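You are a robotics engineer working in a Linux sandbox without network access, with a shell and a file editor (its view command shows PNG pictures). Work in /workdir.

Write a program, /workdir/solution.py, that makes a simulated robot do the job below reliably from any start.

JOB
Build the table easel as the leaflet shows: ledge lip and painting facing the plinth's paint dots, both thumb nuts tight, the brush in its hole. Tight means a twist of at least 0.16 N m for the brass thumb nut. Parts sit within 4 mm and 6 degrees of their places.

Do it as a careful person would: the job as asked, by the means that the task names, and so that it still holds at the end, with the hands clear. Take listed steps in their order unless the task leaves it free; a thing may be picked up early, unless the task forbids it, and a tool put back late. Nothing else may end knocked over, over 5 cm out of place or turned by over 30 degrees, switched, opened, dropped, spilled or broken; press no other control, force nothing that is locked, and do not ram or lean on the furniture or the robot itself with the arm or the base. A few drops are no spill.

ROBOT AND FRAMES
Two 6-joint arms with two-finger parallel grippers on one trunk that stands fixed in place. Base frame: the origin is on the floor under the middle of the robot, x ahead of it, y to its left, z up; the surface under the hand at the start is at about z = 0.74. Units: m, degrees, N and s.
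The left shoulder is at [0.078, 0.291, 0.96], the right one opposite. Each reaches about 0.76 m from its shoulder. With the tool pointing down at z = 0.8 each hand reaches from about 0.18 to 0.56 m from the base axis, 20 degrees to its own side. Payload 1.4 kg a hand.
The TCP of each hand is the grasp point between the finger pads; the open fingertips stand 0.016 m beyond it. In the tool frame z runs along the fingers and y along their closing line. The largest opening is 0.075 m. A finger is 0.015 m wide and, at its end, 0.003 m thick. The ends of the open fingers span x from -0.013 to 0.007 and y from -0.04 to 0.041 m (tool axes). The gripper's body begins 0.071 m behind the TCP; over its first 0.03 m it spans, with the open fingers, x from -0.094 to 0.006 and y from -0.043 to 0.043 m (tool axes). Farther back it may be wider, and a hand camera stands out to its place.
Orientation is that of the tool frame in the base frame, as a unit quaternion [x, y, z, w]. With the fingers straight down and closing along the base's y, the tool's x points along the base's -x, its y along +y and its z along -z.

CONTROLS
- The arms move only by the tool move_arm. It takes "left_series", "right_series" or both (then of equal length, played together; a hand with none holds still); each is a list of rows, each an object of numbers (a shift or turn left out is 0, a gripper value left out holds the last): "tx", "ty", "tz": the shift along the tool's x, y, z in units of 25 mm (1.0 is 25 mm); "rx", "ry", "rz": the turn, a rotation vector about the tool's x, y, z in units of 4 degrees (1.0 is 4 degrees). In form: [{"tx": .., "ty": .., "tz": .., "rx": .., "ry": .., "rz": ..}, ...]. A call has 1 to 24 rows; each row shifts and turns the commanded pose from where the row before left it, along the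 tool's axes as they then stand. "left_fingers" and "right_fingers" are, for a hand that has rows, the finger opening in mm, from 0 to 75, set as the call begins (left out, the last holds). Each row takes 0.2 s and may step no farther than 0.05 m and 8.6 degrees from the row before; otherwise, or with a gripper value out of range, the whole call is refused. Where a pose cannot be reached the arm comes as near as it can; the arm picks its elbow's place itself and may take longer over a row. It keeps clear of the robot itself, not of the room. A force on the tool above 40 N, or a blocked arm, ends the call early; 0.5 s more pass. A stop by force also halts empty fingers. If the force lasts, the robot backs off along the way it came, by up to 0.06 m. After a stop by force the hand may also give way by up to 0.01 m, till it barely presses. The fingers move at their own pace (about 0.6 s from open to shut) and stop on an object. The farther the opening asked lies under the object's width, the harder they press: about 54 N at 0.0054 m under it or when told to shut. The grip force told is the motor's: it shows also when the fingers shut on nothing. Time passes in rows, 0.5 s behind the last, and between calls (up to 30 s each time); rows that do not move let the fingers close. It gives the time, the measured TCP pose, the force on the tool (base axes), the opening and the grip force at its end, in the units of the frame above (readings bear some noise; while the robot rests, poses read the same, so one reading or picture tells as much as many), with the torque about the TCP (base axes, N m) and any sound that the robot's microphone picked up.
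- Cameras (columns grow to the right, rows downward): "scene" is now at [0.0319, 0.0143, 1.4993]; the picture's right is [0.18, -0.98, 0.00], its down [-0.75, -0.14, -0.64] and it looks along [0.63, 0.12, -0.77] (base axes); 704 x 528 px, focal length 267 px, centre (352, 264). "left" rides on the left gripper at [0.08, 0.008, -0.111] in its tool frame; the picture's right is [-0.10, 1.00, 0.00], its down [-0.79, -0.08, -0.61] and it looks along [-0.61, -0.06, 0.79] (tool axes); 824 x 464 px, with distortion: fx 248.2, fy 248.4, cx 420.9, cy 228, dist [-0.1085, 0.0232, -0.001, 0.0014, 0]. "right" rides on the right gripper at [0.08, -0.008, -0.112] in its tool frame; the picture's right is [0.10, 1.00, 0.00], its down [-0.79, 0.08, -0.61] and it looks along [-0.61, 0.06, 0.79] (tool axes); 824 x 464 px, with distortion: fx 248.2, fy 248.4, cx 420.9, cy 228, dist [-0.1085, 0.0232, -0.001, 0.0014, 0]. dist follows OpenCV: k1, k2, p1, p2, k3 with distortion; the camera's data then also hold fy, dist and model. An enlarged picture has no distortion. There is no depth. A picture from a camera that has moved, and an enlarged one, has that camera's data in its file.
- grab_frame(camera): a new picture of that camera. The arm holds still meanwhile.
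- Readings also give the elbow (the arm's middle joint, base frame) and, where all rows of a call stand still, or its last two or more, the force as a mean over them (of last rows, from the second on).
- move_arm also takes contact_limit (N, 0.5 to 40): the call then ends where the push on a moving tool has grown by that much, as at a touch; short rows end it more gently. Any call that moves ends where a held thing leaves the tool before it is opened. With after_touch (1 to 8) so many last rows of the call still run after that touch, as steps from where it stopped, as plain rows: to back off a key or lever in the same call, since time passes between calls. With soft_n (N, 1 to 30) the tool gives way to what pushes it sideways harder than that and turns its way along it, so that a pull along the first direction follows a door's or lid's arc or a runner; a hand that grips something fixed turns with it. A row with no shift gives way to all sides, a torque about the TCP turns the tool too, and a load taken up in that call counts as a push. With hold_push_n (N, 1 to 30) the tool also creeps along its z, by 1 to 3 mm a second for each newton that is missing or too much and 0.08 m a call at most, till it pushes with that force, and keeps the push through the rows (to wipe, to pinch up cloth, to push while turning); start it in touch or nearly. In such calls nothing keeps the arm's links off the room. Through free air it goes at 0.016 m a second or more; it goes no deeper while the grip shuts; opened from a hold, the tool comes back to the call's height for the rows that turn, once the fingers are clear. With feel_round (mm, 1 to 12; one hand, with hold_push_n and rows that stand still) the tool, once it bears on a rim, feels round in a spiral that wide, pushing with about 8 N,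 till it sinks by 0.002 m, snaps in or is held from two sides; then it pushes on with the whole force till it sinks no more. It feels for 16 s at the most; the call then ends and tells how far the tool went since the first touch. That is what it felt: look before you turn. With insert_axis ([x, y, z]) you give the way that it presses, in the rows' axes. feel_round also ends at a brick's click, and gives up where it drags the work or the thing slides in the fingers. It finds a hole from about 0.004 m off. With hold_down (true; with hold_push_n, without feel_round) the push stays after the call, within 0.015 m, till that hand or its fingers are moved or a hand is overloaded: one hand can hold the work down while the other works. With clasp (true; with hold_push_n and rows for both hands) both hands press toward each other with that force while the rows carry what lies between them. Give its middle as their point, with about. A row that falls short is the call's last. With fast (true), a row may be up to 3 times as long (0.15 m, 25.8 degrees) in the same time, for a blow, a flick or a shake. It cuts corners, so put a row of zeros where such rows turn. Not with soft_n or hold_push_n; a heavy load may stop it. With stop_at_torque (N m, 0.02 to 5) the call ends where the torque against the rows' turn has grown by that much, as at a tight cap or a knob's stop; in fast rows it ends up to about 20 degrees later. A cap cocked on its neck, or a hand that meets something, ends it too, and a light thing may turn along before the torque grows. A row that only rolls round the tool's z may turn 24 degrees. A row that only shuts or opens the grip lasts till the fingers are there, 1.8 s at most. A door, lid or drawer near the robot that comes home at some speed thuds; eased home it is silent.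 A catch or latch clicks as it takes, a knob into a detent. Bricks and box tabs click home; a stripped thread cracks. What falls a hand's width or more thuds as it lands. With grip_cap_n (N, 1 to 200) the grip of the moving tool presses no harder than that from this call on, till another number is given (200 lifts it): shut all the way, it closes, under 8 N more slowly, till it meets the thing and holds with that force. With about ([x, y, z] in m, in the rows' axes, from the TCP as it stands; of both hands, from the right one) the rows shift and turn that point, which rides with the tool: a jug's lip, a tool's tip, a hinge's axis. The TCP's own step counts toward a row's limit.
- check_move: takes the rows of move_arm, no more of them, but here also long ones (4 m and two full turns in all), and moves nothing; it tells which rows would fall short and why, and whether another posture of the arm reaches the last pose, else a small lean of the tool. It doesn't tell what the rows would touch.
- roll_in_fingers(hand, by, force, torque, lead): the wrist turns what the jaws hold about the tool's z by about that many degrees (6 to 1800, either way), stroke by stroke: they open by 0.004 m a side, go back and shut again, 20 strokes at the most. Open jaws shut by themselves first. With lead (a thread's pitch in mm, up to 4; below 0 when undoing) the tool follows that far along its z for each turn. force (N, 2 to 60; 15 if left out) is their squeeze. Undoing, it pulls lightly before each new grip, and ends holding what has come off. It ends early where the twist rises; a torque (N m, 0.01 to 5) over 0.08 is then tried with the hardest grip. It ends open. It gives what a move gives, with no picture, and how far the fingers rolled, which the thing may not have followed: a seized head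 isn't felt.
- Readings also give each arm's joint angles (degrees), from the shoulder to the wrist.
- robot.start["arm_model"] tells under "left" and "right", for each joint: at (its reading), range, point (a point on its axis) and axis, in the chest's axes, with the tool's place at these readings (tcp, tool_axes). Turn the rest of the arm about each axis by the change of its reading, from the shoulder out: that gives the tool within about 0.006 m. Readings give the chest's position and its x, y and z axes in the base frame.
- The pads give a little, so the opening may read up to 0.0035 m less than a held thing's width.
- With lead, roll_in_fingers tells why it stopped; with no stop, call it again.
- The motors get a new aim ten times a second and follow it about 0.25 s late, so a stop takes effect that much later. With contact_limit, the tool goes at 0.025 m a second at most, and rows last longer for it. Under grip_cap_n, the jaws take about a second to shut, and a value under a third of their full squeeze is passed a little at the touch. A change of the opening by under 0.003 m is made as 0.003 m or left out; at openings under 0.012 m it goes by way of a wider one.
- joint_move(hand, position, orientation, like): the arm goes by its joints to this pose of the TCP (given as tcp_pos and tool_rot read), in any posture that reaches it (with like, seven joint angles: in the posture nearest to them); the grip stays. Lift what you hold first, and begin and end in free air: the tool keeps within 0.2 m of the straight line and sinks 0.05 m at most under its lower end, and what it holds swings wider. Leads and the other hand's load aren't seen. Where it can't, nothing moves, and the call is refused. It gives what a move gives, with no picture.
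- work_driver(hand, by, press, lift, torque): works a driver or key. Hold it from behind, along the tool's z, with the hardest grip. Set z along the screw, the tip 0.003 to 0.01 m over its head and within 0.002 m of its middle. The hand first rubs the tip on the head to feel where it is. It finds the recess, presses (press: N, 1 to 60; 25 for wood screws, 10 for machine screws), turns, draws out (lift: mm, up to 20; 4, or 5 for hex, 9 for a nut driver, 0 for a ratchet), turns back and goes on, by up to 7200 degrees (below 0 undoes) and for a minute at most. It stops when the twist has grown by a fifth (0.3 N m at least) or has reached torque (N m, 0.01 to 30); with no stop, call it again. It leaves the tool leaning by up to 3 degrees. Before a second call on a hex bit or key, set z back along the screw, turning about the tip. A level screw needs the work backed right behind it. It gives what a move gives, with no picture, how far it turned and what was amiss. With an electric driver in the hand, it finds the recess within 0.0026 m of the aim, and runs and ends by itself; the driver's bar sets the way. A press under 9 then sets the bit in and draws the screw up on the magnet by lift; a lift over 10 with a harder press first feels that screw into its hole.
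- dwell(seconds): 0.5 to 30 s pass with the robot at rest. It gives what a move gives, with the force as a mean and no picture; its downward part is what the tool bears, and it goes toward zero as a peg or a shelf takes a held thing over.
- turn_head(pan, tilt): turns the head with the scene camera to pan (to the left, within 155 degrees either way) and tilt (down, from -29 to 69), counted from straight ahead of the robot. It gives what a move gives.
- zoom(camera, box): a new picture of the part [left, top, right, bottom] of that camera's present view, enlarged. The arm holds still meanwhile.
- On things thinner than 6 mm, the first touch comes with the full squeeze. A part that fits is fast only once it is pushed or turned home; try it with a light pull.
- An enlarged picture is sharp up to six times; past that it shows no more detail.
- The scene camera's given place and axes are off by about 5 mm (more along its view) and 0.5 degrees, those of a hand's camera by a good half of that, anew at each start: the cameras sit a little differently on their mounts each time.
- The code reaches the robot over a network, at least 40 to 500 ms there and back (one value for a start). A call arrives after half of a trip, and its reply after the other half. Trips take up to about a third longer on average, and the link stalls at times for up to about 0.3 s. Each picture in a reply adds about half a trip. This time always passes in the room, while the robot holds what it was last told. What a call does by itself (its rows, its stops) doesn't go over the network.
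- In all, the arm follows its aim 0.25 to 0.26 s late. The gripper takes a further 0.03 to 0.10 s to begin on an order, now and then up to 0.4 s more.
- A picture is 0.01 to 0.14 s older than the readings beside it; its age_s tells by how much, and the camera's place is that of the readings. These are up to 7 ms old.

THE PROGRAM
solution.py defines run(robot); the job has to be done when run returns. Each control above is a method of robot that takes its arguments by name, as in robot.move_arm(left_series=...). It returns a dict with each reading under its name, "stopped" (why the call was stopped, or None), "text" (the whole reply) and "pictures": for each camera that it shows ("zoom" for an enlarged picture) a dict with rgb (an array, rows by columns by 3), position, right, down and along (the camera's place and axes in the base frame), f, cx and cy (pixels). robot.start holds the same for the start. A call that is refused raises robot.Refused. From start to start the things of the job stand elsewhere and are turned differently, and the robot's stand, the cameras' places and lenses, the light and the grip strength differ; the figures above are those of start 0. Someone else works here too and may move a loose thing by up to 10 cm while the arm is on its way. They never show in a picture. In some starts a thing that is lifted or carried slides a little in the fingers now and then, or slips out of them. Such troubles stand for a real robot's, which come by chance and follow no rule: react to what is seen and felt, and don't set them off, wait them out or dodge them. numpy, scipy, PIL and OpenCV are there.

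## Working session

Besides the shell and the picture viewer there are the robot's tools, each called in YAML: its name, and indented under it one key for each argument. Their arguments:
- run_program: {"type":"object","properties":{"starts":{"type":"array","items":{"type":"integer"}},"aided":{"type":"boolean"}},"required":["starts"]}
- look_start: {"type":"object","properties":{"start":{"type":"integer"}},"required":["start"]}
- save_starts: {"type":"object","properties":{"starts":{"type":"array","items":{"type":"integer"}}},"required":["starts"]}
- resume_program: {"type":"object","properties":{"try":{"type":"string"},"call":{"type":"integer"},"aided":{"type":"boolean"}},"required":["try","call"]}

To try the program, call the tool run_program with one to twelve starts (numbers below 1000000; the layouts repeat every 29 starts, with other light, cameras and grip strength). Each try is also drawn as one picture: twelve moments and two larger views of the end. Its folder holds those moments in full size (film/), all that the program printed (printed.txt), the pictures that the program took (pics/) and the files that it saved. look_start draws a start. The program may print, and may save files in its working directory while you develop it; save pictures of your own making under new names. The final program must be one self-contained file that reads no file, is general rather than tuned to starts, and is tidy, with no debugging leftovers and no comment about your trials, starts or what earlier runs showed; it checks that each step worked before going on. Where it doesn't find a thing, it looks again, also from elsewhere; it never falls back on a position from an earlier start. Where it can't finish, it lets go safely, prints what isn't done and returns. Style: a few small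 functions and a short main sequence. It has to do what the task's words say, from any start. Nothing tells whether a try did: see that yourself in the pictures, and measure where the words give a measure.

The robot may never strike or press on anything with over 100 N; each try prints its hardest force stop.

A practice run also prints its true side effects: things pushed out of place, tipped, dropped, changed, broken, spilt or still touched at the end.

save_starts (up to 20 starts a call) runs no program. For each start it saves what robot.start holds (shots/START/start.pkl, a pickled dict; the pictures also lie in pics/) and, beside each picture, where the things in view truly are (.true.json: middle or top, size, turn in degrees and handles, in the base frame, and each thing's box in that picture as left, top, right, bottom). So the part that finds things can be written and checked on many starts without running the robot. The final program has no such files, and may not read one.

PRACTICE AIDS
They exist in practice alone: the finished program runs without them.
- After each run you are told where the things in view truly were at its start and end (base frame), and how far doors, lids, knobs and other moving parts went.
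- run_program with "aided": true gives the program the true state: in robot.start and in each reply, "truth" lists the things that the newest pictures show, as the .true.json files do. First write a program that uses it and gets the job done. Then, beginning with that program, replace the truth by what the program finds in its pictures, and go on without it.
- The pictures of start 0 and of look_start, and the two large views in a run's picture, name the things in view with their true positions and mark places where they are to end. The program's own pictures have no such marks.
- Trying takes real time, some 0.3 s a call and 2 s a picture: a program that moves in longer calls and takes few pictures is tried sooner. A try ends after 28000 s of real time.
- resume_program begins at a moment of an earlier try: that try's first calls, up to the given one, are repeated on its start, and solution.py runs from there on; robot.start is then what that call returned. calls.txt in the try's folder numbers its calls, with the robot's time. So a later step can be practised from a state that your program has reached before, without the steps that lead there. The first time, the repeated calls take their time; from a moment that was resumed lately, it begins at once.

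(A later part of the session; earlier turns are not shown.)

```bash
cd /workdir; cat src/d_world.py src/e_arm.py
```

```text
# ---------------------------------------------------------------- what is where

class Belief:
    """The small errors of every pose and calibration, estimated together as in a Kalman filter."""

    def __init__(self):
        self.x, self.P, self.table_front = np.zeros(0), np.zeros((0, 0)), 100.0

    def claim(self, count):
        self.x, self.P = np.pad(self.x, (0, count)), np.pad(self.P, (0, count))
        return np.arange(len(self.x) - count, len(self.x))

    def fade(self, slots, keep, covariance):
        self.x[slots] *= keep
        self.P[slots] *= keep
        self.P[:, slots] *= keep
        self.P[np.ix_(slots, slots)] += covariance

    def predict(self, camera, thing):
        """The thing's pose in the camera, and how it depends on the errors."""
        states = self.x + np.eye(len(self.x) + 1, len(self.x), -1) * 1e-3
        poses = inv(camera.pose(states)) @ thing.pose(states)
        return poses[0], untwist(inv(poses[0]) @ poses[1:]).T / 1e-3

    def update(self, camera, thing, seen, noise, fixed):
        """Takes in a sighting, unless it is too unlikely. The fixed errors stay as they are."""
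        start = self.x.copy()
        for _ in range(3):
            expected, H = self.predict(camera, thing)
            surprise = untwist(inv(expected) @ seen) + H @ (self.x - start)
            weight = inv(H @ self.P @ H.T + noise)
            gain = self.P @ H.T @ weight
            gain[fixed] = 0
            self.x = start + gain @ surprise
        if surprise @ weight @ surprise > 45:
            self.x = start
            return False
        rest = np.eye(len(start)) - gain @ H
        self.P = rest @ self.P @ rest.T + gain @ noise @ gain.T
        return True


belief = Belief()


def spread(sigma, axes=UP):
    """The covariance of a twist in the given axes, from its deviations along their parent's axes."""
    back = np.kron(np.eye(2), axes[:3, :3].T)
    return back * np.square(sigma) @ back.T


class Thing:
    """A part or a camera. It stands on the table or rides on a parent: an arm or the plinth."""

    def __init__(self, kind):
        self.kind, self.shape, self.slots = kind, SHAPES.get(kind), belief.claim(6)
        self.base, self.parent, self.seat, self.known = shift(450, 100, TABLE), None, None, False

    def own(self, state=None):
        return self.base @ twist((belief.x if state is None else state)[..., self.slots])

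    def pose(self, state=None):
        return self.parent.pose(state) @ self.own(state) if self.parent else self.own(state)

    def put(self, T, sigma, parent=None):
        self.parent, self.base, self.known = parent, inv(parent.pose()) @ T if parent else T, True
        belief.fade(self.slots, 0, spread(sigma, self.base))
        return self

    def lose(self):
        self.put(self.pose(), np.zeros(6))
        self.known, self.seat = False, None

    def loosen(self, sigma):
        belief.fade(self.slots, 1, spread(sigma, self.base))


def sight_test(view, camera, shape, bodies):
    """A test of whether points of the shape are in the picture and clear of the bodies (shapes with poses)."""
    camera = camera.pose()

    def in_sight(T, points, own=True):
        clear = view.holds(view.pixels(apply(T, points))) & (apply(T, points)[:, 2] > 10)
        for other, place, grow in [(shape, camera @ T, -0.3)] * own + bodies:
            there = inv(place) @ camera
            clear[clear] = ~other.hides(there[:3, 3], apply(there @ T, points[clear]), grow)
        return clear
    return in_sight


def guesses(view, shape, rest, centre, reach, bodies):
    """Likely poses, with scores, of a shape that lies as in rest but anywhere within reach of centre."""
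    to_camera, radius = inv(view.camera.pose()), norm(shape.high - shape.low) / 2
    spots, colours = apply(rest, shape.spots[:, 0]), shape.spot_colours
    upward = np.flatnonzero(shape.spots[:, 1] @ rest[2, :3] > -0.5)
    tops = upward[shape.spots[upward, 1] @ rest[2, :3] > min(0.7, (shape.spots[:, 1] @ rest[2, :3]).max() - 0.1)]
    main, key = np.bincount(colours[tops]).argmax(), colours[tops].min()
    keys = upward[colours[upward] == key]
    keys = keys[spots[keys, 2] > np.sort(spots[keys, 2])[-6:][0] - 1]
    grid = np.stack(np.meshgrid(*[np.arange(-reach, reach, 2.0) + c for c in centre[:2]], spots[keys, 2].mean()), -1)
    grid = grid[grid[..., 0] > belief.table_front]
    grid = grid[view.sample(view.pixels(apply(to_camera, grid)), key + 2) > 0.3]
    around = view.pixels(apply(to_camera, grid[:, None] + level(circle(0, 0, 12 if key != main else 7, 8), 0)))
    edgy = np.hypot(view.sample(around, 0, 1), view.sample(around, 1, 1)).max(1) > 0.4
    grid = rng.permutation(grid[edgy & (view.sample(around, main + 2).mean(1) > 0.25)])[:3000]
    grid = grid[sight_test(view, view.camera, shape, bodies)(to_camera, grid, False)]
    if not len(grid):
        return []
    count = min(len(grid) * int(radius / 2), 20000)
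    poses = (shift(*np.resize(grid, (count, 3)).T[:2]) @ turn('z', rng.uniform(0, 360, count))
             @ shift(*-spots[rng.choice(keys, count)].T[:2]) @ rest)
    edges = shape.edges[(shape.edges[:, 2:4] @ rest[2, :3]).max(1) > -0.5]
    edges = some(edges[showing(edges, to_camera @ some(poses, 6)).any(0)], 48)
    chosen = np.concatenate([some(upward[colours[upward] == c], 12) for c in set(colours[upward])])
    coarse = np.log2(view.focal[0] / np.median(apply(to_camera, grid)[:, 2]) * min(radius / 6, 6))
    for stage, step in enumerate((9, 4.5, 2, 0)):
        blur = int(np.clip(coarse - 0.6 * stage + 0.5, 0, 5))
        scores = view.colour_score(shape.spots[chosen], colours[chosen], to_camera @ poses, max(blur - 2, 0))
        poses, scores = (a[np.argsort(-scores)[:1500]] for a in (poses, scores))
        scores = 0.5 * scores + view.edge_score(edges, to_camera @ poses, blur) - taken(view, shape, poses, bodies)
        order = np.argsort(-scores)
        cells = np.c_[poses[order, :2, 3] / max(8, radius / 4), poses[order, :2, :2].reshape(-1, 4) * 2].round()
        best = order[np.sort(np.unique(cells, axis=0, return_index=True)[1])[:20 - 5 * stage]]
        if not step:
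            return list(zip(scores[best], poses[best]))
        poses = np.repeat(poses[best], 60, 0)
        jitter = rng.normal(0, step, (len(poses), 4)) * [1, 1, 0.5, min(60 / radius, 2)] * rng.random((len(poses), 1))
        poses[:, :3, :3] = (turn('z', jitter[:, 3]) @ poses)[:, :3, :3]
        poses[:, :3, 3] += jitter[:, :3]


def taken(view, shape, poses, bodies):
    """Whether what the picture shows at each pose belongs to a part that is known already."""
    eye, filled = view.camera.pose()[:3, 3], np.zeros(len(poses), bool)
    for other, T, _ in bodies:
        near = norm(poses[:, :3, 3] - T[:3, 3], axis=1) < norm(other.high) + 40
        if other in PART_SHAPES and near.any():
            points = apply(poses[near], 0.7 * some(shape.edges, 9)[:, 0]).reshape(-1, 3)
            points += 30 * (points - eye) / norm(points - eye, axis=1, keepdims=True)
            covered = other.hides(apply(inv(T), eye[None])[0], apply(inv(T), points), 1)
            filled[near] |= covered.reshape(-1, 9).mean(1) > 0.7
    return filled


def sighting(view, thing, T, covariance, bodies):
    """Fits the thing near T, a pose in the camera. Gives a score from 0 to 1, the pose and its noise."""
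    shape, in_sight = thing.shape, sight_test(view, view.camera, thing.shape, bodies)
    seen, noise, score = fit(view, shape, T, covariance, in_sight)
    shown = in_sight(seen, shape.spots[:, 0]) & facing(shape.spots[:, 0], shape.spots[:, 1], seen)
    if shown.sum() > 3:
        score = 0.75 * score + 0.25 * view.colour_score(shape.spots[shown], shape.spot_colours[shown], seen)
    for patch in shape.plain:
        shown, eye = patch[in_sight(seen, patch)], inv(seen)[:3, 3]
        if len(shown) > 15 and eye @ patch.mean(0) > 0.5 * norm(eye) * norm(patch.mean(0)):
            score -= 0.3 * ramp(view.unevenness(apply(seen, shown)), 0.25, 0.45)
    size = norm(shape.high - shape.low)
    ray = np.r_[inv(seen)[:3, 3], 0, 0, 0] * (0.002 + 0.1 / size)
    return score, seen, noise + np.outer(ray, ray) + spread([0.1] * 3 + [0.03 + 12 / size] * 3)


def heading_of(T, rest):
    """By how much the rest is turned about the vertical to match T."""
    if lean(rest) % 180 < 1:
        return yaw(T @ inv(rest))
    return np.degrees(np.arctan2(T[1, 2], T[0, 2]) - np.arctan2(rest[1, 2], rest[0, 2]))


def grounded(shape, T, eye, bodies):
    """The pose T, moved along the line of sight till the shape rests on the table or on what stands there."""
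    below = [(other, P) for other, P, _ in bodies if other in SHAPES.values()]
    if shape is SHAPES['plinth'] or not any(other in BOARDS for other, _ in below):
        return T
    low, high = np.sort(apply(T, shape.corners)[:, 2])[[0, -1]]
    levels = TABLE + np.arange(0, 9 if high - low > 80 else 47, 2)
    poses = shift(*np.outer(T[:3, 3] - eye, (levels - low) / (T[2, 3] - eye[2]))) @ T
    middle, half = (shape.high + shape.low) / 2, (shape.high - shape.low) / 2
    soles = apply(poses, middle + (some(shape.points, 150) - middle) * np.maximum(1 - 9 / half, 0))
    soles[..., 2] = levels[:, None] + 1
    free = np.all([other.distance(apply(inv(P), soles)).min(1) > 0 for other, P in below], 0)
    return poses[free.argmax() if free.any() else -1]


def search(thing, views, centre, reach, bodies, enough=0.55):
    """Looks for the thing within reach of centre, and puts it where it matches best. Gives the score."""
    def laid(T, view, rest):
        T = shift(*T[:3, 3]) @ turn('z', heading_of(T, rest)) @ shift(*-rest[:3, 3]) @ rest
        eye = view.camera.pose()[:3, 3]
        return grounded(shape, shift(*(T[:3, 3] - eye) * (rest[2, 3] - T[2, 3]) / (T[2, 3] - eye[2])) @ T, eye, bodies)

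    def match(T, view, rest):
        camera, T = view.camera.pose(), laid(T, view, rest)
        depth = 0.012 * np.r_[(inv(T) @ camera)[:3, 3], 0, 0, 0]
        doubt = spread([4, 4, 4, tip, tip, 3], T) + np.outer(depth, depth)
        score, seen, noise = sighting(view, thing, inv(camera) @ T, doubt, bodies)
        edges = shape.edges[showing(shape.edges, seen)]
        shown = sight_test(view, view.camera, shape, bodies)(seen, edges[:, 0], False).mean()
        whole = view.holds(view.pixels(apply(seen, edges[:, 0]))).all()
        score *= min(1, 0.6 + 0.6 * shown) * (0.8 + 0.2 * whole) * ~taken(view, shape, camera @ seen[None], bodies)[0]
        return score, camera @ seen, view, rest, noise

    shape, (drop, tip) = thing.shape, WOBBLE.get(thing.kind, (5, 5))
    rests = [shift(z=TABLE + height) @ way for way, height in RESTS[thing.kind]]
    found = [(*guess, view, rest) for view in views for rest in rests
             for guess in guesses(view, shape, rest, centre, reach, bodies)]
    matches = [match(*guess[1:]) for guess in sorted(found, key=lambda guess: -guess[0])[:4 + 2 * len(rests)]]
    if not matches:
        return 0
    _, T, view, rest, _ = max(matches, key=lambda m: m[0])
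    matches += [match(T @ twin, view, rest) for twin in TWINS.get(thing.kind, [])]
    score, T, view, rest, noise = max(matches, key=lambda m: m[0])
    if score > enough:
        spin = 0 if thing.kind in ROUND and lean(rest) < 1 else 10
        thing.put(laid(T, view, rest), [30, 30, drop, tip, tip, spin])
        belief.update(view.camera, thing, inv(view.camera.pose()) @ T, noise, view.camera.slots)
    return score


ON_SIDE = turn('x', 90)
RESTS = {'plinth': [(UP, 26)], 'canvas': [(UP, 58)], 'brush': [(ON_SIDE, 8), (UP, 75.5)], 'ledge': [(UP, 24)],
         'clamp bar': [(UP, 24)], 'rail': [(UP, 21)], 'upright': [(ON_SIDE, 24)], 'spacer': [(UP, 16), (ON_SIDE, 19)],
         'nut': [(UP, 10), (turn('x', 50), 14), (ON_SIDE, 16)]}
WOBBLE = {'plinth': (0.01, 0.01), 'canvas': (1, 1), 'brush': (2, 1), 'spacer': (4, 10), 'nut': (4, 12), 'upright': (2, 0.7)}
TWINS = {'upright': [shift(z=-26) @ turn('y', 180), UP], 'ledge': [turn('z', 180), shift(-21) @ turn('z', 180)]}
ROUND, BOARDS = ('nut', 'brush'), [SHAPES['bar board'], SHAPES['upright board']]
SUPPORTS = BOARDS + [SHAPES['room'], SHAPES['plinth']]
PART_SHAPES = [SHAPES[kind] for kind in RESTS if kind != 'plinth']


# ---------------------------------------------------------------- arms

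LIMITS = np.array([[-148, -88, 2, -88, 2, -118], [173, 118, 175, 88, 178, 118]], float)
UPPER_ARM, FOREARM, WRIST, HAND = 264.0, np.array([-60.0, 0, 245]), 74.0, np.array([44, 0, 166.4])
STIFFNESS = np.array([80, 80, 80, 10, 10, 10]) * 1000 * np.radians(1) ** 2
LAG = np.array([0.35, 0.65, 0.6, 0.6, 0.3, 0.35])  # how far friction holds a moving joint behind its aim
ROW_UNITS = np.array([25] * 3 + [4] * 3)
WRIST_SHIFT = np.array([[4.2, 0, -0.77], [0, 2.9, 0], [0, -0.77, 0]])  # what the arm makes up for a degree's wrist error


def frames(side, q):
    """Upper arm, forearm, wrist and tool at joint angles q, seen from the shoulder."""
    upper = turn('z', side * q[..., 0]) @ shift(20) @ turn('y', q[..., 1])
    fore = upper @ shift(z=UPPER_ARM) @ turn('y', q[..., 2])
    wrist = fore @ shift(*FOREARM) @ turn('y', q[..., 3])
    hand = wrist @ shift(z=WRIST) @ turn('x', side * (q[..., 4] - 90)) @ turn('z', side * q[..., 5])
    return [upper, fore, wrist, hand @ shift(*HAND)]


def joint_angles(side, T):
    """The joint angles for tool poses T, seen from the shoulder. Out of reach, the elbow's angle is too small."""
    x, y, z = np.moveaxis(T[..., :3, 3] - T[..., :3, :3] @ HAND, -1, 0)
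    azimuth, fore, bend = np.arctan2(y, x), norm(FOREARM), np.arctan2(-FOREARM[0], FOREARM[2])
    M = turn('z', -np.degrees(azimuth)) @ T
    pitch = np.arctan2(M[..., 0, 2], M[..., 2, 2]) % (2 * np.pi)
    r, z = np.hypot(x, y) - 20 - WRIST * np.sin(pitch), z - WRIST * np.cos(pitch)
    stretch = (r * r + z * z - UPPER_ARM ** 2 - fore ** 2) / (2 * UPPER_ARM * fore)
    elbow = np.arccos(np.clip(stretch, -1, 1))
    shoulder = np.arctan2(r, z) - np.arctan2(fore * np.sin(elbow), UPPER_ARM + fore * np.cos(elbow))
    swing, roll = -np.arcsin(np.clip(M[..., 1, 2], -1, 1)), np.arctan2(M[..., 1, 0], M[..., 1, 1])
    return np.degrees(np.stack([side * azimuth, shoulder, elbow + bend, pitch - shoulder - elbow - bend,
                                side * swing + np.pi / 2, side * roll], -1))


def margin(q):
    """How many degrees the joints keep from their ends, and the arm from being stretched out or folded up."""
    elbow = np.minimum(q[..., 2] - 28, 158 - q[..., 2] - 0.45 * q[..., 3])
    return np.minimum(np.minimum(q - LIMITS[0], LIMITS[1] - q).min(-1), elbow)


def weight_on_joints(q):
    upper, fore, hand = np.moveaxis(np.sin(np.radians(np.cumsum(q[..., 1:4], -1) - [0, 14, 0])), -1, 0)
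    wrist = hand * (0.08 + 0.065 * np.sin(np.radians(q[..., 4])))
    return np.stack([0 * wrist, wrist + 0.45 * fore + 0.87 * upper, wrist + 0.45 * fore, wrist, 0 * wrist, 0 * wrist], -1)


def joint_response(side, q):
    """How many degrees the joints turn for each mm that the tool is shifted, damped near the stretched arm."""
    upper, fore, wrist, tool = frames(side, q)
    hinges = np.stack([upper * 0 + UP, upper, fore, wrist] + [tool @ shift(*-HAND)] * 2, -3)
    axes = np.stack([side * hinges[..., 0, :3, 2], upper[..., :3, 1], fore[..., :3, 1], wrist[..., :3, 1],
                     side * wrist[..., :3, 0], side * tool[..., :3, 2]], -2)
    moves = np.concatenate([np.cross(axes, tool[..., None, :3, 3] - hinges[..., :3, 3]) / 1000, axes], -1)
    return np.degrees(np.linalg.solve(moves @ np.swapaxes(moves, -1, -2) + 0.018 ** 2 * np.eye(6), moves[..., :3])) / 1000


def camera_pose(picture):
    axes = np.transpose([picture['right'], picture['down'], picture['along']])
    return pose(np.multiply(picture['position'], 1000), Rotation.from_matrix(axes))


class Arm:
    """An arm whose true pose differs from its readings by errors that the belief learns."""

    def __init__(self, robot, name):
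        self.robot, self.name, self.side = robot, name, 1 if name == 'right' else -1
        self.shoulder, self.slots = shift(60, -300 * self.side, 960), belief.claim(24)
        self.reply, self.held, self.opening = robot.start, None, 75
        self.droop = self.free_droop = np.zeros(6)
        self.aim = self.reading()
        self.q = joint_angles(self.side, self.aim)
        self.mount = inv(self.shoulder @ self.aim) @ camera_pose(robot.start['pictures'][name])
        self.camera = Thing(name)
        self.forget()

    def forget(self):
        shoulder, joints, sag, offset, passing = [2] * 3 + [0.6] * 3, [0.4] * 3 + [4, 2, 2.5], [0.7] * 3, [2] * 3, [0.12] * 6
        belief.fade(self.slots, 0, np.diag(np.square(shoulder + joints + sag + offset + passing)))
        self.camera.put(self.pose() @ self.mount, [2.5, 2.5, 4, 0.3, 0.3, 0.3], self)

    def reading(self):
        place, quaternion = self.reply[self.name + '_tcp_pos'], self.reply[self.name + '_tool_rot']
        return inv(self.shoulder) @ pose(np.multiply(place, 1000), Rotation.from_quat(quaternion))

    def width(self):
        return self.reply[self.name + '_width'] * 1000

    def torque(self):
        """The twist about the vertical with which the tool is held back when it turns clockwise."""
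        return self.reply[self.name + '_moment'][2]

    def _errors(self, q, state=None):
        """The shoulder's true pose, the errors of the joints, and the shift of the tool that is part of them."""
        e = (belief.x if state is None else state)[..., self.slots]
        sag = weight_on_joints(q) * e[..., [12, 12, 13, 14, 14, 14]]
        offset = e[..., 9:12] @ WRIST_SHIFT * [1, self.side, 1] + e[..., 15:18]
        bent = (joint_response(self.side, q) @ offset[..., None])[..., 0]
        return self.shoulder @ twist(e[..., :6]), e[..., 6:12] + e[..., 18:] + sag + bent, offset

    def links(self, q, state=None):
        shoulder, offsets, _ = self._errors(q, state)
        return [shoulder @ T for T in frames(self.side, q + offsets)]

    def pose(self, state=None):
        return self.links(self.q, state)[-1]

    def solve(self, T):
        """The joint readings at which the tool truly stands at T, and their margin."""
        shoulder, _, offset = self._errors(self.q)
        wanted, back = np.reshape(inv(shoulder) @ T, (-1, 4, 4)), shift(*-offset)
        plain = joint_angles(self.side, back @ wanted)
        q = plain - belief.x[self.slots[6:12]]
        room, left = margin(q), np.flatnonzero(margin(q) > -12)
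        for _ in range(8):
            true = q[left] + self._errors(q[left])[1]
            got = frames(self.side, true)[-1]
            miss = norm((got - wanted[left])[:, :3] * [100, 100, 100, 1], axis=(1, 2))
            room[left] = np.minimum(np.minimum(margin(q[left]), margin(true)), 30 - 20 * miss)
            q[left] += np.clip(plain[left] - joint_angles(self.side, back @ got), -8, 8)
            left = left[(miss > 0.3) & (margin(q[left]) > -8)]
            if not len(left):
                break
        return q.reshape(T.shape[:-2] + (6,)), room.reshape(T.shape[:-2])

    def bodies(self, q, opening=None):
        """The arm's shapes with their poses at joint readings q, without what it holds."""
        opening = self.opening if opening is None else opening
        return list(zip(LINKS + [hand_shape(round(opening))], self.links(q)))

    def note(self, reply):
        self.reply = reply
        q = joint_angles(self.side, self.reading())
        keep = np.exp(-norm(q - self.q) / 40)
        belief.fade(self.slots[18:], keep, np.eye(6) * 0.12 ** 2 * (1 - keep ** 2))
        self.q = q

    def call(self, aim, rows, **options):
        self.note(self.robot.move_arm(**{self.name + '_series': rows}, **options))
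        stop = self.reply['stopped']
        if not stop and norm((self.reading() - aim)[:3, 3]) > 15:
            stop = next((f'is {key[key.index("out of reach"):]}' for key in self.reply if 'out of reach' in key), None)
        self.aim, self.droop = (self.reading(), np.zeros(6)) if stop else (aim, self.droop)
        if stop and 'torque grew' not in stop:
            raise (Trouble if self.reply['stopped'] else NoWay)(f'the {self.name} arm {stop}')

    def bends(self, path):
        """How many degrees the joints' errors change from step to step. They follow at about one degree a row."""
        return abs(np.diff(self._errors(path)[1], axis=0)).max(1)

    def send(self, path, **options):
        """Aims the joints at each entry of path in turn."""
        aims, tools = [self.aim], frames(self.side, path)[-1]
        tools[:, :3, :3] = twist(self.droop)[:3, :3] @ tools[:, :3, :3]
        for aim, bend in zip(shift(*self.droop[:3]) @ tools, self.bends(np.vstack([self.q, path]))):
            move = untwist(inv(aims[-1]) @ aim)
            aims.extend(between(aims[-1], aim, int(max(norm(move[:3]) / 48, norm(move[3:]) / 8.3, bend)) + 1))
        for part in np.array_split(aims[1:], (len(aims) + 22) // 24):
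            reached, rows = self.aim, []
            for aim in part:
                row = (untwist(inv(reached) @ aim) / ROW_UNITS).round(2)
                reached = reached @ twist(row * ROW_UNITS)
                rows.append(dict(zip(('tx', 'ty', 'tz', 'rx', 'ry', 'rz'), row.tolist())))
            self.call(reached, rows, **options)
            if self.reply['stopped']:
                break

    def trace(self, path, force=(0, 0, 0), tip=UP, **options):
        """Goes through the joint angles, aiming ahead by the friction and by the force that the tip is to exert."""
        tips = (frames(self.side, path[:, None] + np.eye(7, 6, -1) * 0.01)[-1] @ tip)[..., :3, 3]
        give = ((tips[:, 1:] - tips[:, :1]) / 0.01 * np.reshape(force, (-1, 1, 3))).sum(-1) / STIFFNESS
        aims = path + give + LAG * np.tanh(np.diff(np.vstack([self.q, path]), axis=0) / 0.08)
        self.send(np.vstack([aims, aims[-1]]), **options)

    def follow(self, corners, step=36, **options):
        """Goes by straight lines in the joints, at most step mm a row, easing in and out."""
        corners = np.vstack([self.q, corners])
        fine = np.vstack([np.linspace(a, b, 200 // len(corners) + 2) for a, b in zip(corners, corners[1:])])
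        tools = frames(self.side, fine)[-1]
        moves = untwist(inv(tools[:-1]) @ tools[1:])
        rows = np.max([norm(moves[:, :3], axis=1) / step, norm(moves[:, 3:], axis=1) / 7, self.bends(fine) / 0.85], 0)
        way = np.r_[0, np.cumsum(rows)]
        pace = np.r_[0.5, np.ones(int(way[-1])), 0.5]
        marks = np.cumsum(pace) / pace.sum() * way[-1]
        self.trace(np.transpose([np.interp(marks, way, joint) for joint in fine.T]), **options)

    def joints(self, poses):
        q, room = self.solve(poses)
        if room.min() < -2:
            raise Trouble(f'out of reach of the {self.name} arm')
        return q

    def line(self, T, step=15, **options):
        """Goes straight to T."""
        self.follow(self.joints(between(self.pose(), T, 8)), step, **options)

    def travel(self, corners, step):
        """Goes through free air, and learns how far the arm comes to rest from its aim."""
        self.follow(corners, step)
        lack = (frames(self.side, corners[-1])[-1] - self.reading())[:3, 3]
        self.droop = self.free_droop = np.r_[self.droop[:3] + 0.4 * lack, 0, 0, 0]

    def settle(self, T, within=0.9, weights=(1, 1, 0.3), tip=UP):
        """Comes down on T afresh till friction leaves the tip, a pose in the tool, close to its place."""
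        def miss():
            return norm(((self.pose() - T) @ tip)[:3, 3] * weights)

        before, most = self.droop, np.repeat([7, 1.5], 3)
        for _ in range(5):
            if miss() < within:
                break
            self.trace(self.joints(shift(z=np.array([5.0, 10, 8, 5, 2, 0])) @ T))
            got = self.pose()
            lack = np.r_[(T - got)[:3, 3], untwist(T @ inv(got))[3:]]
            self.droop = np.clip(self.droop + 0.6 * lack, self.free_droop - most, self.free_droop + most)
            if norm(lack[:3]) > 14 or norm(lack[3:]) > 2.2:
                break
        if miss() > within + 4:  # something is in the way
            self.droop = before

    def relax(self):
        """Stops pushing on whatever the tool touches."""
        self.trace(self.q[None])

    def fingers(self, opening, force=200.0):
        self.call(self.aim, [{}], grip_cap_n=force, **{self.name + '_fingers': float(opening)})
        self.opening = max(opening, self.width())

    def grips(self, width):
        return abs(self.width() - width) < 4
```

```bash
cd /workdir; cat src/f_plan.py src/g_bench.py
```

```text
# ---------------------------------------------------------------- planning

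def clearance(moving, fixed, enough=20.0):
    """For each of a row of placings, how far the moving bodies keep from the fixed ones."""
    def inside(shape, poses, other):
        middle, radius = (shape.low + shape.high) / 2, norm(shape.high - shape.low) / 2
        near = np.flatnonzero((gaps > -3) & (other.distance(apply(poses, middle[None])[:, 0]) < radius + enough))
        for rows in np.array_split(near, len(near) // 200 + 1):
            points = apply(poses[rows], shape.points)
            close = ((points > other.low - enough) & (points < other.high + enough)).all(-1)
            np.minimum.at(gaps, rows[np.nonzero(close)[0]], other.distance(points[close]))

    gaps = np.full(len(moving[0][1]), enough)
    for other, T in fixed:
        for shape, poses in moving[::-1]:
            if shape is not LINKS[0] or other is SHAPES['room']:
                inside(shape, inv(T) @ poses, other)
                if other.spacing < 20:
                    inside(other, inv(poses) @ T, shape)
    return gaps


def route(arm, goal, fixed):
    """Corners, in joint angles, of a way to goal on which the arm and what it holds keep clear."""
    def gaps(q):
        bodies = arm.bodies(q)
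        if arm.held:
            bodies.append((arm.held.shape, bodies[-1][1] @ inv(arm.pose()) @ arm.held.pose()))
        return clearance(bodies, fixed, 30.0)

    def wanted(q):
        return np.minimum(25, np.minimum(*[gap - 1 + 0.6 * abs(q - end).max(1) for gap, end in zip(at_ends, ends)]))

    def vias(end, other):
        """The end itself, and free places above it, nearer the robot, and round about."""
        raised, room = arm.solve(shift(*box((0, -70), [0], (25, 60, 110, 170, 240)).T) @ arm.links(end)[-1])
        swung = rng.normal([0, -0.5, -0.2, 0.3, 0, 0], [0.3, 0.4, 0.5, 0.5, 0.3, 0.3], (24, 6))
        swung = end + np.linspace(5, 60, 24)[:, None] * swung + rng.uniform(0, 0.4, (24, 1)) * (other - end)
        q = np.vstack([raised[room > 3], np.clip(swung, LIMITS[0] + [8, 45, 45, 5, 12, 5], LIMITS[1] - 10)])
        return [tuple(joints) for joints in [end, *q[(gaps(q) > wanted(q)) & (margin(q) > 0)]]]

    @functools.cache
    def lack(a, b):
        q = np.linspace(a, b, int(abs(np.subtract(a, b)).max() / 2.5) + 2)
        return max(0, (wanted(q) - gaps(q)).max())

    ends, best = np.array([arm.q, goal]), (14, None)
    at_ends = gaps(ends)
    ways = [(tuple(arm.q), a, b, tuple(goal)) for a, b in itertools.product(vias(*ends), vias(*ends[::-1]))]
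    ways.sort(key=lambda way: norm(np.diff(way, axis=0) * [1, 1, 1, 0.7, 0.6, 0.25], axis=1).sum())
    for way in ways:
        legs = (way[:2], way[2:], way[1:3])
        if all(lack(*leg) < best[0] for leg in legs):
            best = max(lack(*leg) for leg in legs), way
        if best[0] < 0.5 or lack.cache_info().currsize > 250:
            break
    if best[1] is None:
        raise NoWay(f'no free way for the {arm.name} arm')
    return np.array(best[1][1:])


class Grasps:
    """The ways to hold a part: tool poses in its frame, with a cost each. Fingers that are set askew turn the part."""

    def __init__(self, kind, width, points, headings, tilts, skews=(0,), shies=(8,)):
        self.width, self.opening = width, min(75, width + 20)
        rows = list(itertools.product(enumerate(points), headings, tilts, shies))
        held = np.array([shift(*p) @ pointing(heading, tilt)[0] @ shift(z=-shy) for (_, p), heading, tilt, shy in rows])
        cost = np.array([0.3 * rank + abs(tilt) / 90 + (shy - shies[0]) / 3 for (rank, _), _, tilt, shy in rows])
        fits = clearance([(hand_shape(self.opening), held)], [(SHAPES[kind], UP)]) > 4
        self.held, self.skew = np.tile(held[fits], (len(skews), 1, 1)), np.repeat(skews, fits.sum())
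        self.taken, self.cost = self.held.copy(), np.tile(cost[fits], len(skews)) + abs(self.skew) / 6
        self.taken[:, :3, :3] = (turn('z', self.skew) @ self.held)[:, :3, :3]
        if kind == 'spacer':  # either end may count as its top
            steep = lean(self.held) < 140
            self.taken = np.vstack([self.taken, turn('x', 180) @ self.taken[steep]])
            self.held, self.skew, self.cost = (np.concatenate([a, a[steep]]) for a in (self.held, self.skew, self.cost))
        lying = RESTS[kind][0][0]
        lowest = apply(lying @ self.held, hand_shape(width).corners)[..., 2].min(1)
        self.undercut = np.maximum(0, apply(lying, SHAPES[kind].corners)[:, 2].min() - lowest)


ALL_ROUND, SQUARE, ALONG = range(0, 360, 15), range(0, 360, 90), (-90, 90)
OFFSETS = (0, 15, -15, 30, -30)
GRASPS = {
    'upright': Grasps('upright', 16, [(0, 0, z) for z in (20, 35, 0, -20)], SQUARE, range(40, 101, 5), shies=(4, 11)),
    'spacer': Grasps('spacer', 30, [(0, 0, 1), (0, 0, 5)], SQUARE, range(-70, 81, 5), (0, 15, -15, 30, -30)),
    'ledge': Grasps('ledge', 54, [(-10.6, y, 2) for y in OFFSETS], ALONG, range(-40, 51, 5)),
    'clamp bar': Grasps('clamp bar', 32, [(0, y, 1) for y in OFFSETS], ALONG, range(-40, 51, 5), shies=(8, 11)),
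    'rail': Grasps('rail', 24, [(0, y, 1) for y in OFFSETS], ALONG, range(-40, 51, 5), shies=(8, 12.5)),
    'canvas': Grasps('canvas', 12, [(0, y, 30) for y in (0, 20, -20, 40, -40)], ALONG, range(-40, 91, 10),
                     (0, 7, -7, 14, -14, 20, -20)),
    'nut': Grasps('nut', 28, [(0, 0, 2.5)], ALL_ROUND, range(-70, 71, 7), shies=(10, 13)),
    'brush': Grasps('brush', 11, [(0, 0, 10), (0, 0, -10)], ALL_ROUND, range(20, 91, 10), shies=(4, 11.5, 13.5)),
}


def backed_off(T, distance=45.0):
    """Tool poses drawn back and up."""
    way = [0, 0, 1] - T[..., :3, 2]
    return shift(*np.moveaxis(distance * way / norm(way, axis=-1, keepdims=True), -1, 0)) @ T


def strain(arm, stages, opening, fixed, wanted=True, spare=0):
    """The cost of standing at a series of stages, each a row of tool poses: infinite where the arm cannot."""
    solved = [arm.solve(T) for T in stages]
    room = np.min([room for _, room in solved], 0)
    cost = np.where((room > 2 + spare) & wanted, np.maximum(0, 12 - room) ** 2 / 60, np.inf)
    for q, _ in solved:
        left = np.isfinite(cost)
        moving = arm.bodies(q[left], opening)
        for body in fixed * bool(left.any()):
            wish = 5.0 if body[0] in SUPPORTS else 11.0
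            gaps = clearance(moving, [body], wish)
            cost[left] += np.where(gaps > 0.5 + spare, 1.7 * (1 - gaps / wish) ** 2, np.inf)
    return cost


def pick_costs(arm, kind, T, fixed):
    """For each grasp, the cost of taking up or setting down a part that lies at T."""
    grasps = GRASPS[kind]
    tools = T @ grasps.taken
    stages = [tools, backed_off(tools), backed_off(tools, 20), shift(z=35) @ tools]
    return grasps.cost + strain(arm, stages, grasps.opening, fixed)


def place_costs(arm, kind, seat, held, fixed, spare=0):
    """For each tool pose in the part, the best way to lower it to its seat: cost, turn and height of letting go."""
    fitting = FITTINGS[kind]
    tools, back = np.unique(products(fitting.turns, held).round(3) + 0, axis=0, return_inverse=True)
    cost, lowest, going = np.zeros(len(tools)), np.full(len(tools), np.inf), np.ones(len(tools), bool)
    for height in np.linspace(fitting.depth + 15, 0, int(fitting.depth / 12) + 3):
        here = strain(arm, [shift(z=height) @ seat @ tools], GRASPS[kind].width + 10, fixed, going, spare)
        going &= np.isfinite(here)
        cost[going], lowest[going] = np.maximum(cost, here)[going], height
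    cost = np.where(lowest <= fitting.slide, cost + lowest / 25 + 3 * (lowest > 78), np.inf)
    back = back.reshape(len(fitting.turns), -1)
    best = cost[back].argmin(0)
    chosen = back[best, np.arange(len(held))]
    return cost[chosen], fitting.turns[best], lowest[chosen]


class Fitting:
    """How a part goes in, at places and a height on the plinth. Above its seat it comes clear of everything at
    depth, and meets the rims of other things at the heights of the mouths.
    It may be left to slide the last part of the way."""

    def __init__(self, places, height, depth, mouths, slide, symmetry):
        self.seats, self.depth, self.mouths, self.slide = [shift(*p, height) for p in places], depth, mouths, slide
        self.turns = turn('z', np.arange(symmetry) * 360 / symmetry)


POSTS, MIDDLE = [(POST_X, POST_Y), (POST_X, -POST_Y)], [(POST_X, 0)]
FITTINGS = {'upright': Fitting(POSTS, 83, 20, {'plinth': 20}, 0, 4), 'spacer': Fitting(POSTS, 12, 186, {'upright': 160}, 110, 4),
            'ledge': Fitting(MIDDLE, 32, 162, {'upright': 136}, 100, 1), 'canvas': Fitting(MIDDLE, 82, 12, {'ledge': 8}, 0, 1),
            'clamp bar': Fitting(MIDDLE, 135, 58, {'upright': 33, 'canvas': 5}, 0, 2),
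            'rail': Fitting(MIDDLE, 165, 26, {'upright': 26}, 0, 2), 'nut': Fitting(POSTS, 185, 9, {'rail': 9}, 0, 24),
            'brush': Fitting([BRUSH_HOLE], 47.5, 20, {'plinth': 20}, 0, 24)}


# ---------------------------------------------------------------- looking

PARTS = ['canvas', 'brush', 'clamp bar', 'ledge', 'rail', 'upright', 'upright', 'spacer', 'spacer', 'nut', 'nut']
PARK = {'left': shift(280, 480, 1120) @ pointing(35, 65)[0], 'right': shift(300, -360, 1120) @ pointing(-10, 65)[0]}
NUDGED = np.array([1.0, 1.0, 0, 0, 0, 0.4])
WHOLE_TABLE = (480, 50)


def flat(T, height):
    return shift(T[0, 3], T[1, 3], height) @ turn('z', yaw(T))


class Bench:
    """The robot, the things before it, and the ways of looking at them."""

    def __init__(self, robot):
        self.robot, self.arms = robot, [Arm(robot, 'left'), Arm(robot, 'right')]
        self.lenses = {name: Lens(picture) for name, picture in robot.start['pictures'].items()}
        self.head = Thing('scene').put(camera_pose(robot.start['pictures']['scene']), [5, 5, 8, 0.5, 0.5, 0.5])
        self.plinth, self.room, self.parts = Thing('plinth'), Thing('room'), [Thing(kind) for kind in PARTS]
        self.things = [self.plinth, Thing('deck').put(UP, np.zeros(6))] + self.parts

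    def other(self, arm):
        return self.arms[arm is self.arms[0]]

    def bodies(self, *but):
        """The shapes and poses of all that is known, but for the given things and arms."""
        things = [(t.shape, t.pose()) for t in self.things if t.known and t not in but]
        return things + [body for arm in self.arms if arm not in but for body in arm.bodies(arm.q)]

    def screens(self, thing):
        """What may hide the thing from a camera, each with a margin."""
        return [(shape, T, 12 if shape in LINKS else 1 if shape in SHAPES.values() else 2.5)
                for shape, T in self.bodies(thing) if shape is not SHAPES['room']]

    def look(self, camera, *things, points=None):
        """A new picture, enlarged to show the things or the points."""
        if things:
            points = np.vstack([apply(thing.pose(), thing.shape.points) for thing in things])
        if points is None:
            picture = self.robot.grab_frame(camera=camera.kind)['pictures'][camera.kind]
        else:
            box = self.lenses[camera.kind].box(apply(inv(camera.pose()), points))
            picture = self.robot.zoom(camera=camera.kind, box=box)['pictures']['zoom']
        return View(picture, camera)

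    def observe(self, thing, view, enough=0.5, tries=2):
        """Corrects the belief by where the thing shows in the view. Only the plinth calibrates the robot.
        Gives the score of the sighting, or 0."""
        robot = np.concatenate([self.head.slots] + [np.r_[arm.slots[:18], arm.camera.slots] for arm in self.arms])
        expected, H = belief.predict(view.camera, thing)
        doubt, screens, best = H @ belief.P @ H.T + spread([0.3] * 6), self.screens(thing), (0,)
        for _ in range(tries):
            best = max(best, sighting(view, thing, expected, doubt, screens), key=lambda seen: seen[0])
            if best[0] > enough + 0.25:
                break
        fixed = [] if thing is self.plinth else robot
        return best[0] * (best[0] > enough and belief.update(view.camera, thing, *best[1:], fixed))

    def see(self, thing, camera):
        return self.observe(thing, self.look(camera, thing))

    def go(self, arm, q):
        arm.travel(route(arm, q, self.bodies(arm, arm.held)), 24 if arm.held else 36)

    def park(self, *arms):
        for arm in arms:
            q = arm.solve(PARK[arm.name])[0]
            if abs(q - arm.q).max() > 8:
                self.go(arm, q)

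    def tiles(self):
        return [self.look(self.head, points=box((170, 790), (y - 240, y + 240), [TABLE + 20]))
                for y in (-340, -80, 180, 460)]

    def reconsider(self, thing, view, enough):
        """Searches afresh around the thing's place. Tells whether it matches well enough there in some pose."""
        reach = norm(thing.shape.high - thing.shape.low) / 2 + 20
        return search(thing, [view], thing.pose()[:3, 3], reach, self.screens(thing), enough) > enough

    def find(self, thing, views, middle=WHOLE_TABLE, reach=620):
        """Searches the views for the thing, and makes sure of each likely place by an enlarged picture."""
        screens = self.screens(thing)
        for _ in range(3):
            score = search(thing, views, middle, reach, screens, 0.5)
            if score <= 0.5:
                break
            around = apply(thing.pose(), thing.shape.corners)[:, None] + box((-20, 20), (-20, 20), [0])
            if self.reconsider(thing, self.look(views[0].camera, points=around.reshape(-1, 3)), 0.62) or score > 0.78:
                return True
            screens.append((thing.shape, thing.pose(), 1))
            thing.lose()
        return False

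    def lookouts(self, last):
        """Ever more pictures, each with the middle and reach of what it shows: near the last place first."""
        for arm in self.arms:
            if norm(arm.pose()[:3, 3] - last) < 130 and not arm.held:
                yield [self.look(arm.camera)], last, 130
        self.park(*self.arms)
        yield [self.look(self.head, points=box((-150, 150), (-150, 150), [0]) + [*last[:2], TABLE + 20])], last, 170
        yield self.tiles(), WHOLE_TABLE, 620
        regions = box((360, 600), self.plinth.pose()[1, 3] + np.array([-440, -220, 0, 220, 440]), [TABLE + 18])
        for middle in sorted(regions, key=lambda middle: norm(middle - last)):
            arm = self.arms[int(middle[1] < 0)]
            self.park(self.other(arm))
            if not arm.held and self.watch(arm, middle + box(*[np.linspace(-110, 110, 5)] * 2, [0]), steep=0.95):
                yield [self.look(arm.camera)], middle, 200

    def locate(self, thing):
        """Looks for a thing that is not where it was thought to be."""
        for views, middle, reach in self.lookouts(thing.pose()[:3, 3]):
            if self.find(thing, views, middle, reach):
                return thing
        raise Trouble(f'the {thing.kind} was not found')

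    def mind_plinth(self):
        """Checks where the plinth stands, since it is loose on the table."""
        self.plinth.loosen(NUDGED)
        if not self.see(self.plinth, self.head):
            self.park(*self.arms)
            self.plinth.loosen(6 * NUDGED)
            if not self.see(self.plinth, self.head):
                self.locate(self.plinth)

    def mind_board(self, camera, angle):
        """Checks how far the canvas has turned its board, by about that angle, and the parts that lie on it."""
        for board in [t for t in self.things if t.kind == 'bar board']:
            before = board.pose()
            board.put(before @ turn('z', angle), [4, 4, 0, 0, 0, abs(angle)])
            for eye in (camera, self.head):
                self.observe(board, self.look(eye), 0.5, 5)
            for thing in self.parts:
                below = apply(inv(before) @ flat(thing.pose(), TABLE + 4), np.zeros((1, 3)))
                if not thing.parent and board.shape.distance(below) < 0:
                    thing.base = board.pose() @ inv(before) @ thing.base

    def survey(self):
        """Finds the plinth, the parts and what else stands on the table."""
        self.park(*self.arms)
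        views = self.tiles()
        if not self.find(self.plinth, views):
            self.locate(self.plinth)
        self.plinth.put(flat(self.plinth.pose(), TABLE + 26), [20, 20, 0, 0, 0, 3])
        self.see(self.plinth, self.head)
        self.things.append(self.room.put(flat(self.plinth.pose(), TABLE), np.zeros(6)))
        belief.table_front = self.plinth.pose()[0, 3] - 235
        whole, (canvas, brush, *others) = self.look(self.head), self.parts
        self.find(canvas, views)
        self.find(brush, views)
        for kind, anchor, sigma in (('bar board', canvas, (4, 4, 2)), ('upright board', brush, (4, 4, 5)),
                                    ('leaflet', self.plinth, (25, 40, 8))):
            if anchor.known:
                T = flat(anchor.pose(), TABLE) @ shift(295 * (kind == 'leaflet'))
                T[:3, :3] = (anchor if anchor is canvas else self.plinth).pose()[:3, :3]
                self.things.append(Thing(kind).put(flat(T, TABLE), [*sigma[:2], 0, 0, 0, sigma[2]]))
                self.observe(self.things[-1], whole, 0.45, 4)
        for thing in others:
            self.find(thing, views)

    def viewpoints(self, arm, points, bodies):
        """Joint angles from which the hand's camera faces the points, its place there, and the share of them it sees."""
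        azimuth, slope, far, roll, up, aside = rng.uniform([0, 105, 170, 0, 14, -25], [360, 170, 420, 360, 28, 25], (5000, 6)).T
        cameras = (shift(*points.mean(0)) @ turn('z', azimuth) @ turn('y', slope) @ shift(z=-far)
                   @ turn('z', roll) @ turn('x', -up) @ turn('y', aside))
        q, room = arm.solve(cameras @ inv(arm.mount))
        usable = np.flatnonzero(room > 8)[:300]
        usable = usable[clearance(arm.bodies(q[usable]), bodies, 50.0) > 45]
        q, cameras, lens = q[usable], cameras[usable], self.lenses[arm.name]
        pixels = lens.pixels(apply(inv(cameras), points))
        seen = lens.holds(pixels, 10) & (pixels[..., 1] < 0.42 * lens.size[1])
        for shape, T in bodies:
            for i, point in enumerate(apply(inv(T), points)):
                seen[:, i] &= ~shape.hides(point, apply(inv(T), cameras[:, :3, 3]), 8 * (shape in LINKS))
        return q, cameras[:, :3, 3], seen.mean(1)

    def watch(self, arm, points, across=None, coming=(), steep=0.6):
        """Brings the free hand to where it sees the points, if possible across the line of sight of another eye.
        It keeps away from bodies that are still coming."""
        q, eyes, share = self.viewpoints(arm, points, self.bodies(arm) + list(coming))
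        rays = eyes - points.mean(0)
        far = norm(rays, axis=1)
        costs = -3 * share / (share.max(initial=0) + 0.01) + far / 500 + abs(q - arm.q).max(1) / 300 + abs(rays[:, 2] / far - steep)
        if across is not None:
            other = across - points.mean(0)
            costs += 1.5 * (rays @ other / far / norm(other)) ** 2
        for joints in q[np.argsort(costs)[:4]]:
            with contextlib.suppress(NoWay):
                self.go(arm, joints)
                return True
        return False

    def calibrate(self, arm):
        """Learns the arm's errors from pictures of the plinth, taken in postures far apart from each other."""
        self.mind_plinth()
        arm.forget()
        arm.fingers(75)
        q, _, share = self.viewpoints(arm, apply(self.plinth.pose(), level(square(0, 0, 50, 85), 3)), self.bodies(arm))
        q = q[(share >= min(np.median(share), 0.75)) & (q[:, 2] > 60)]
        chosen = list(q[np.argsort(abs(q[:, 5]))[:1]])
        while len(chosen) < min(8, len(q)):
            chosen.append(q[norm((q[:, None] - chosen) * [1, 1, 1, 1, 1, 0.4], axis=-1).min(1).argmax()])
        good = 0
        for joints in sorted(chosen, key=lambda joints: joints[5]):
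            with contextlib.suppress(NoWay):
                self.go(arm, joints)
                self.robot.dwell(seconds=3 if good < 2 else 0.5)
                good += self.observe(self.plinth, self.look(arm.camera), 0.55, 10) > 0
        self.park(arm)
        if good < 4 or not self.see(self.plinth, self.head):
            raise Trouble(f'the {arm.name} hand could not be calibrated')
```

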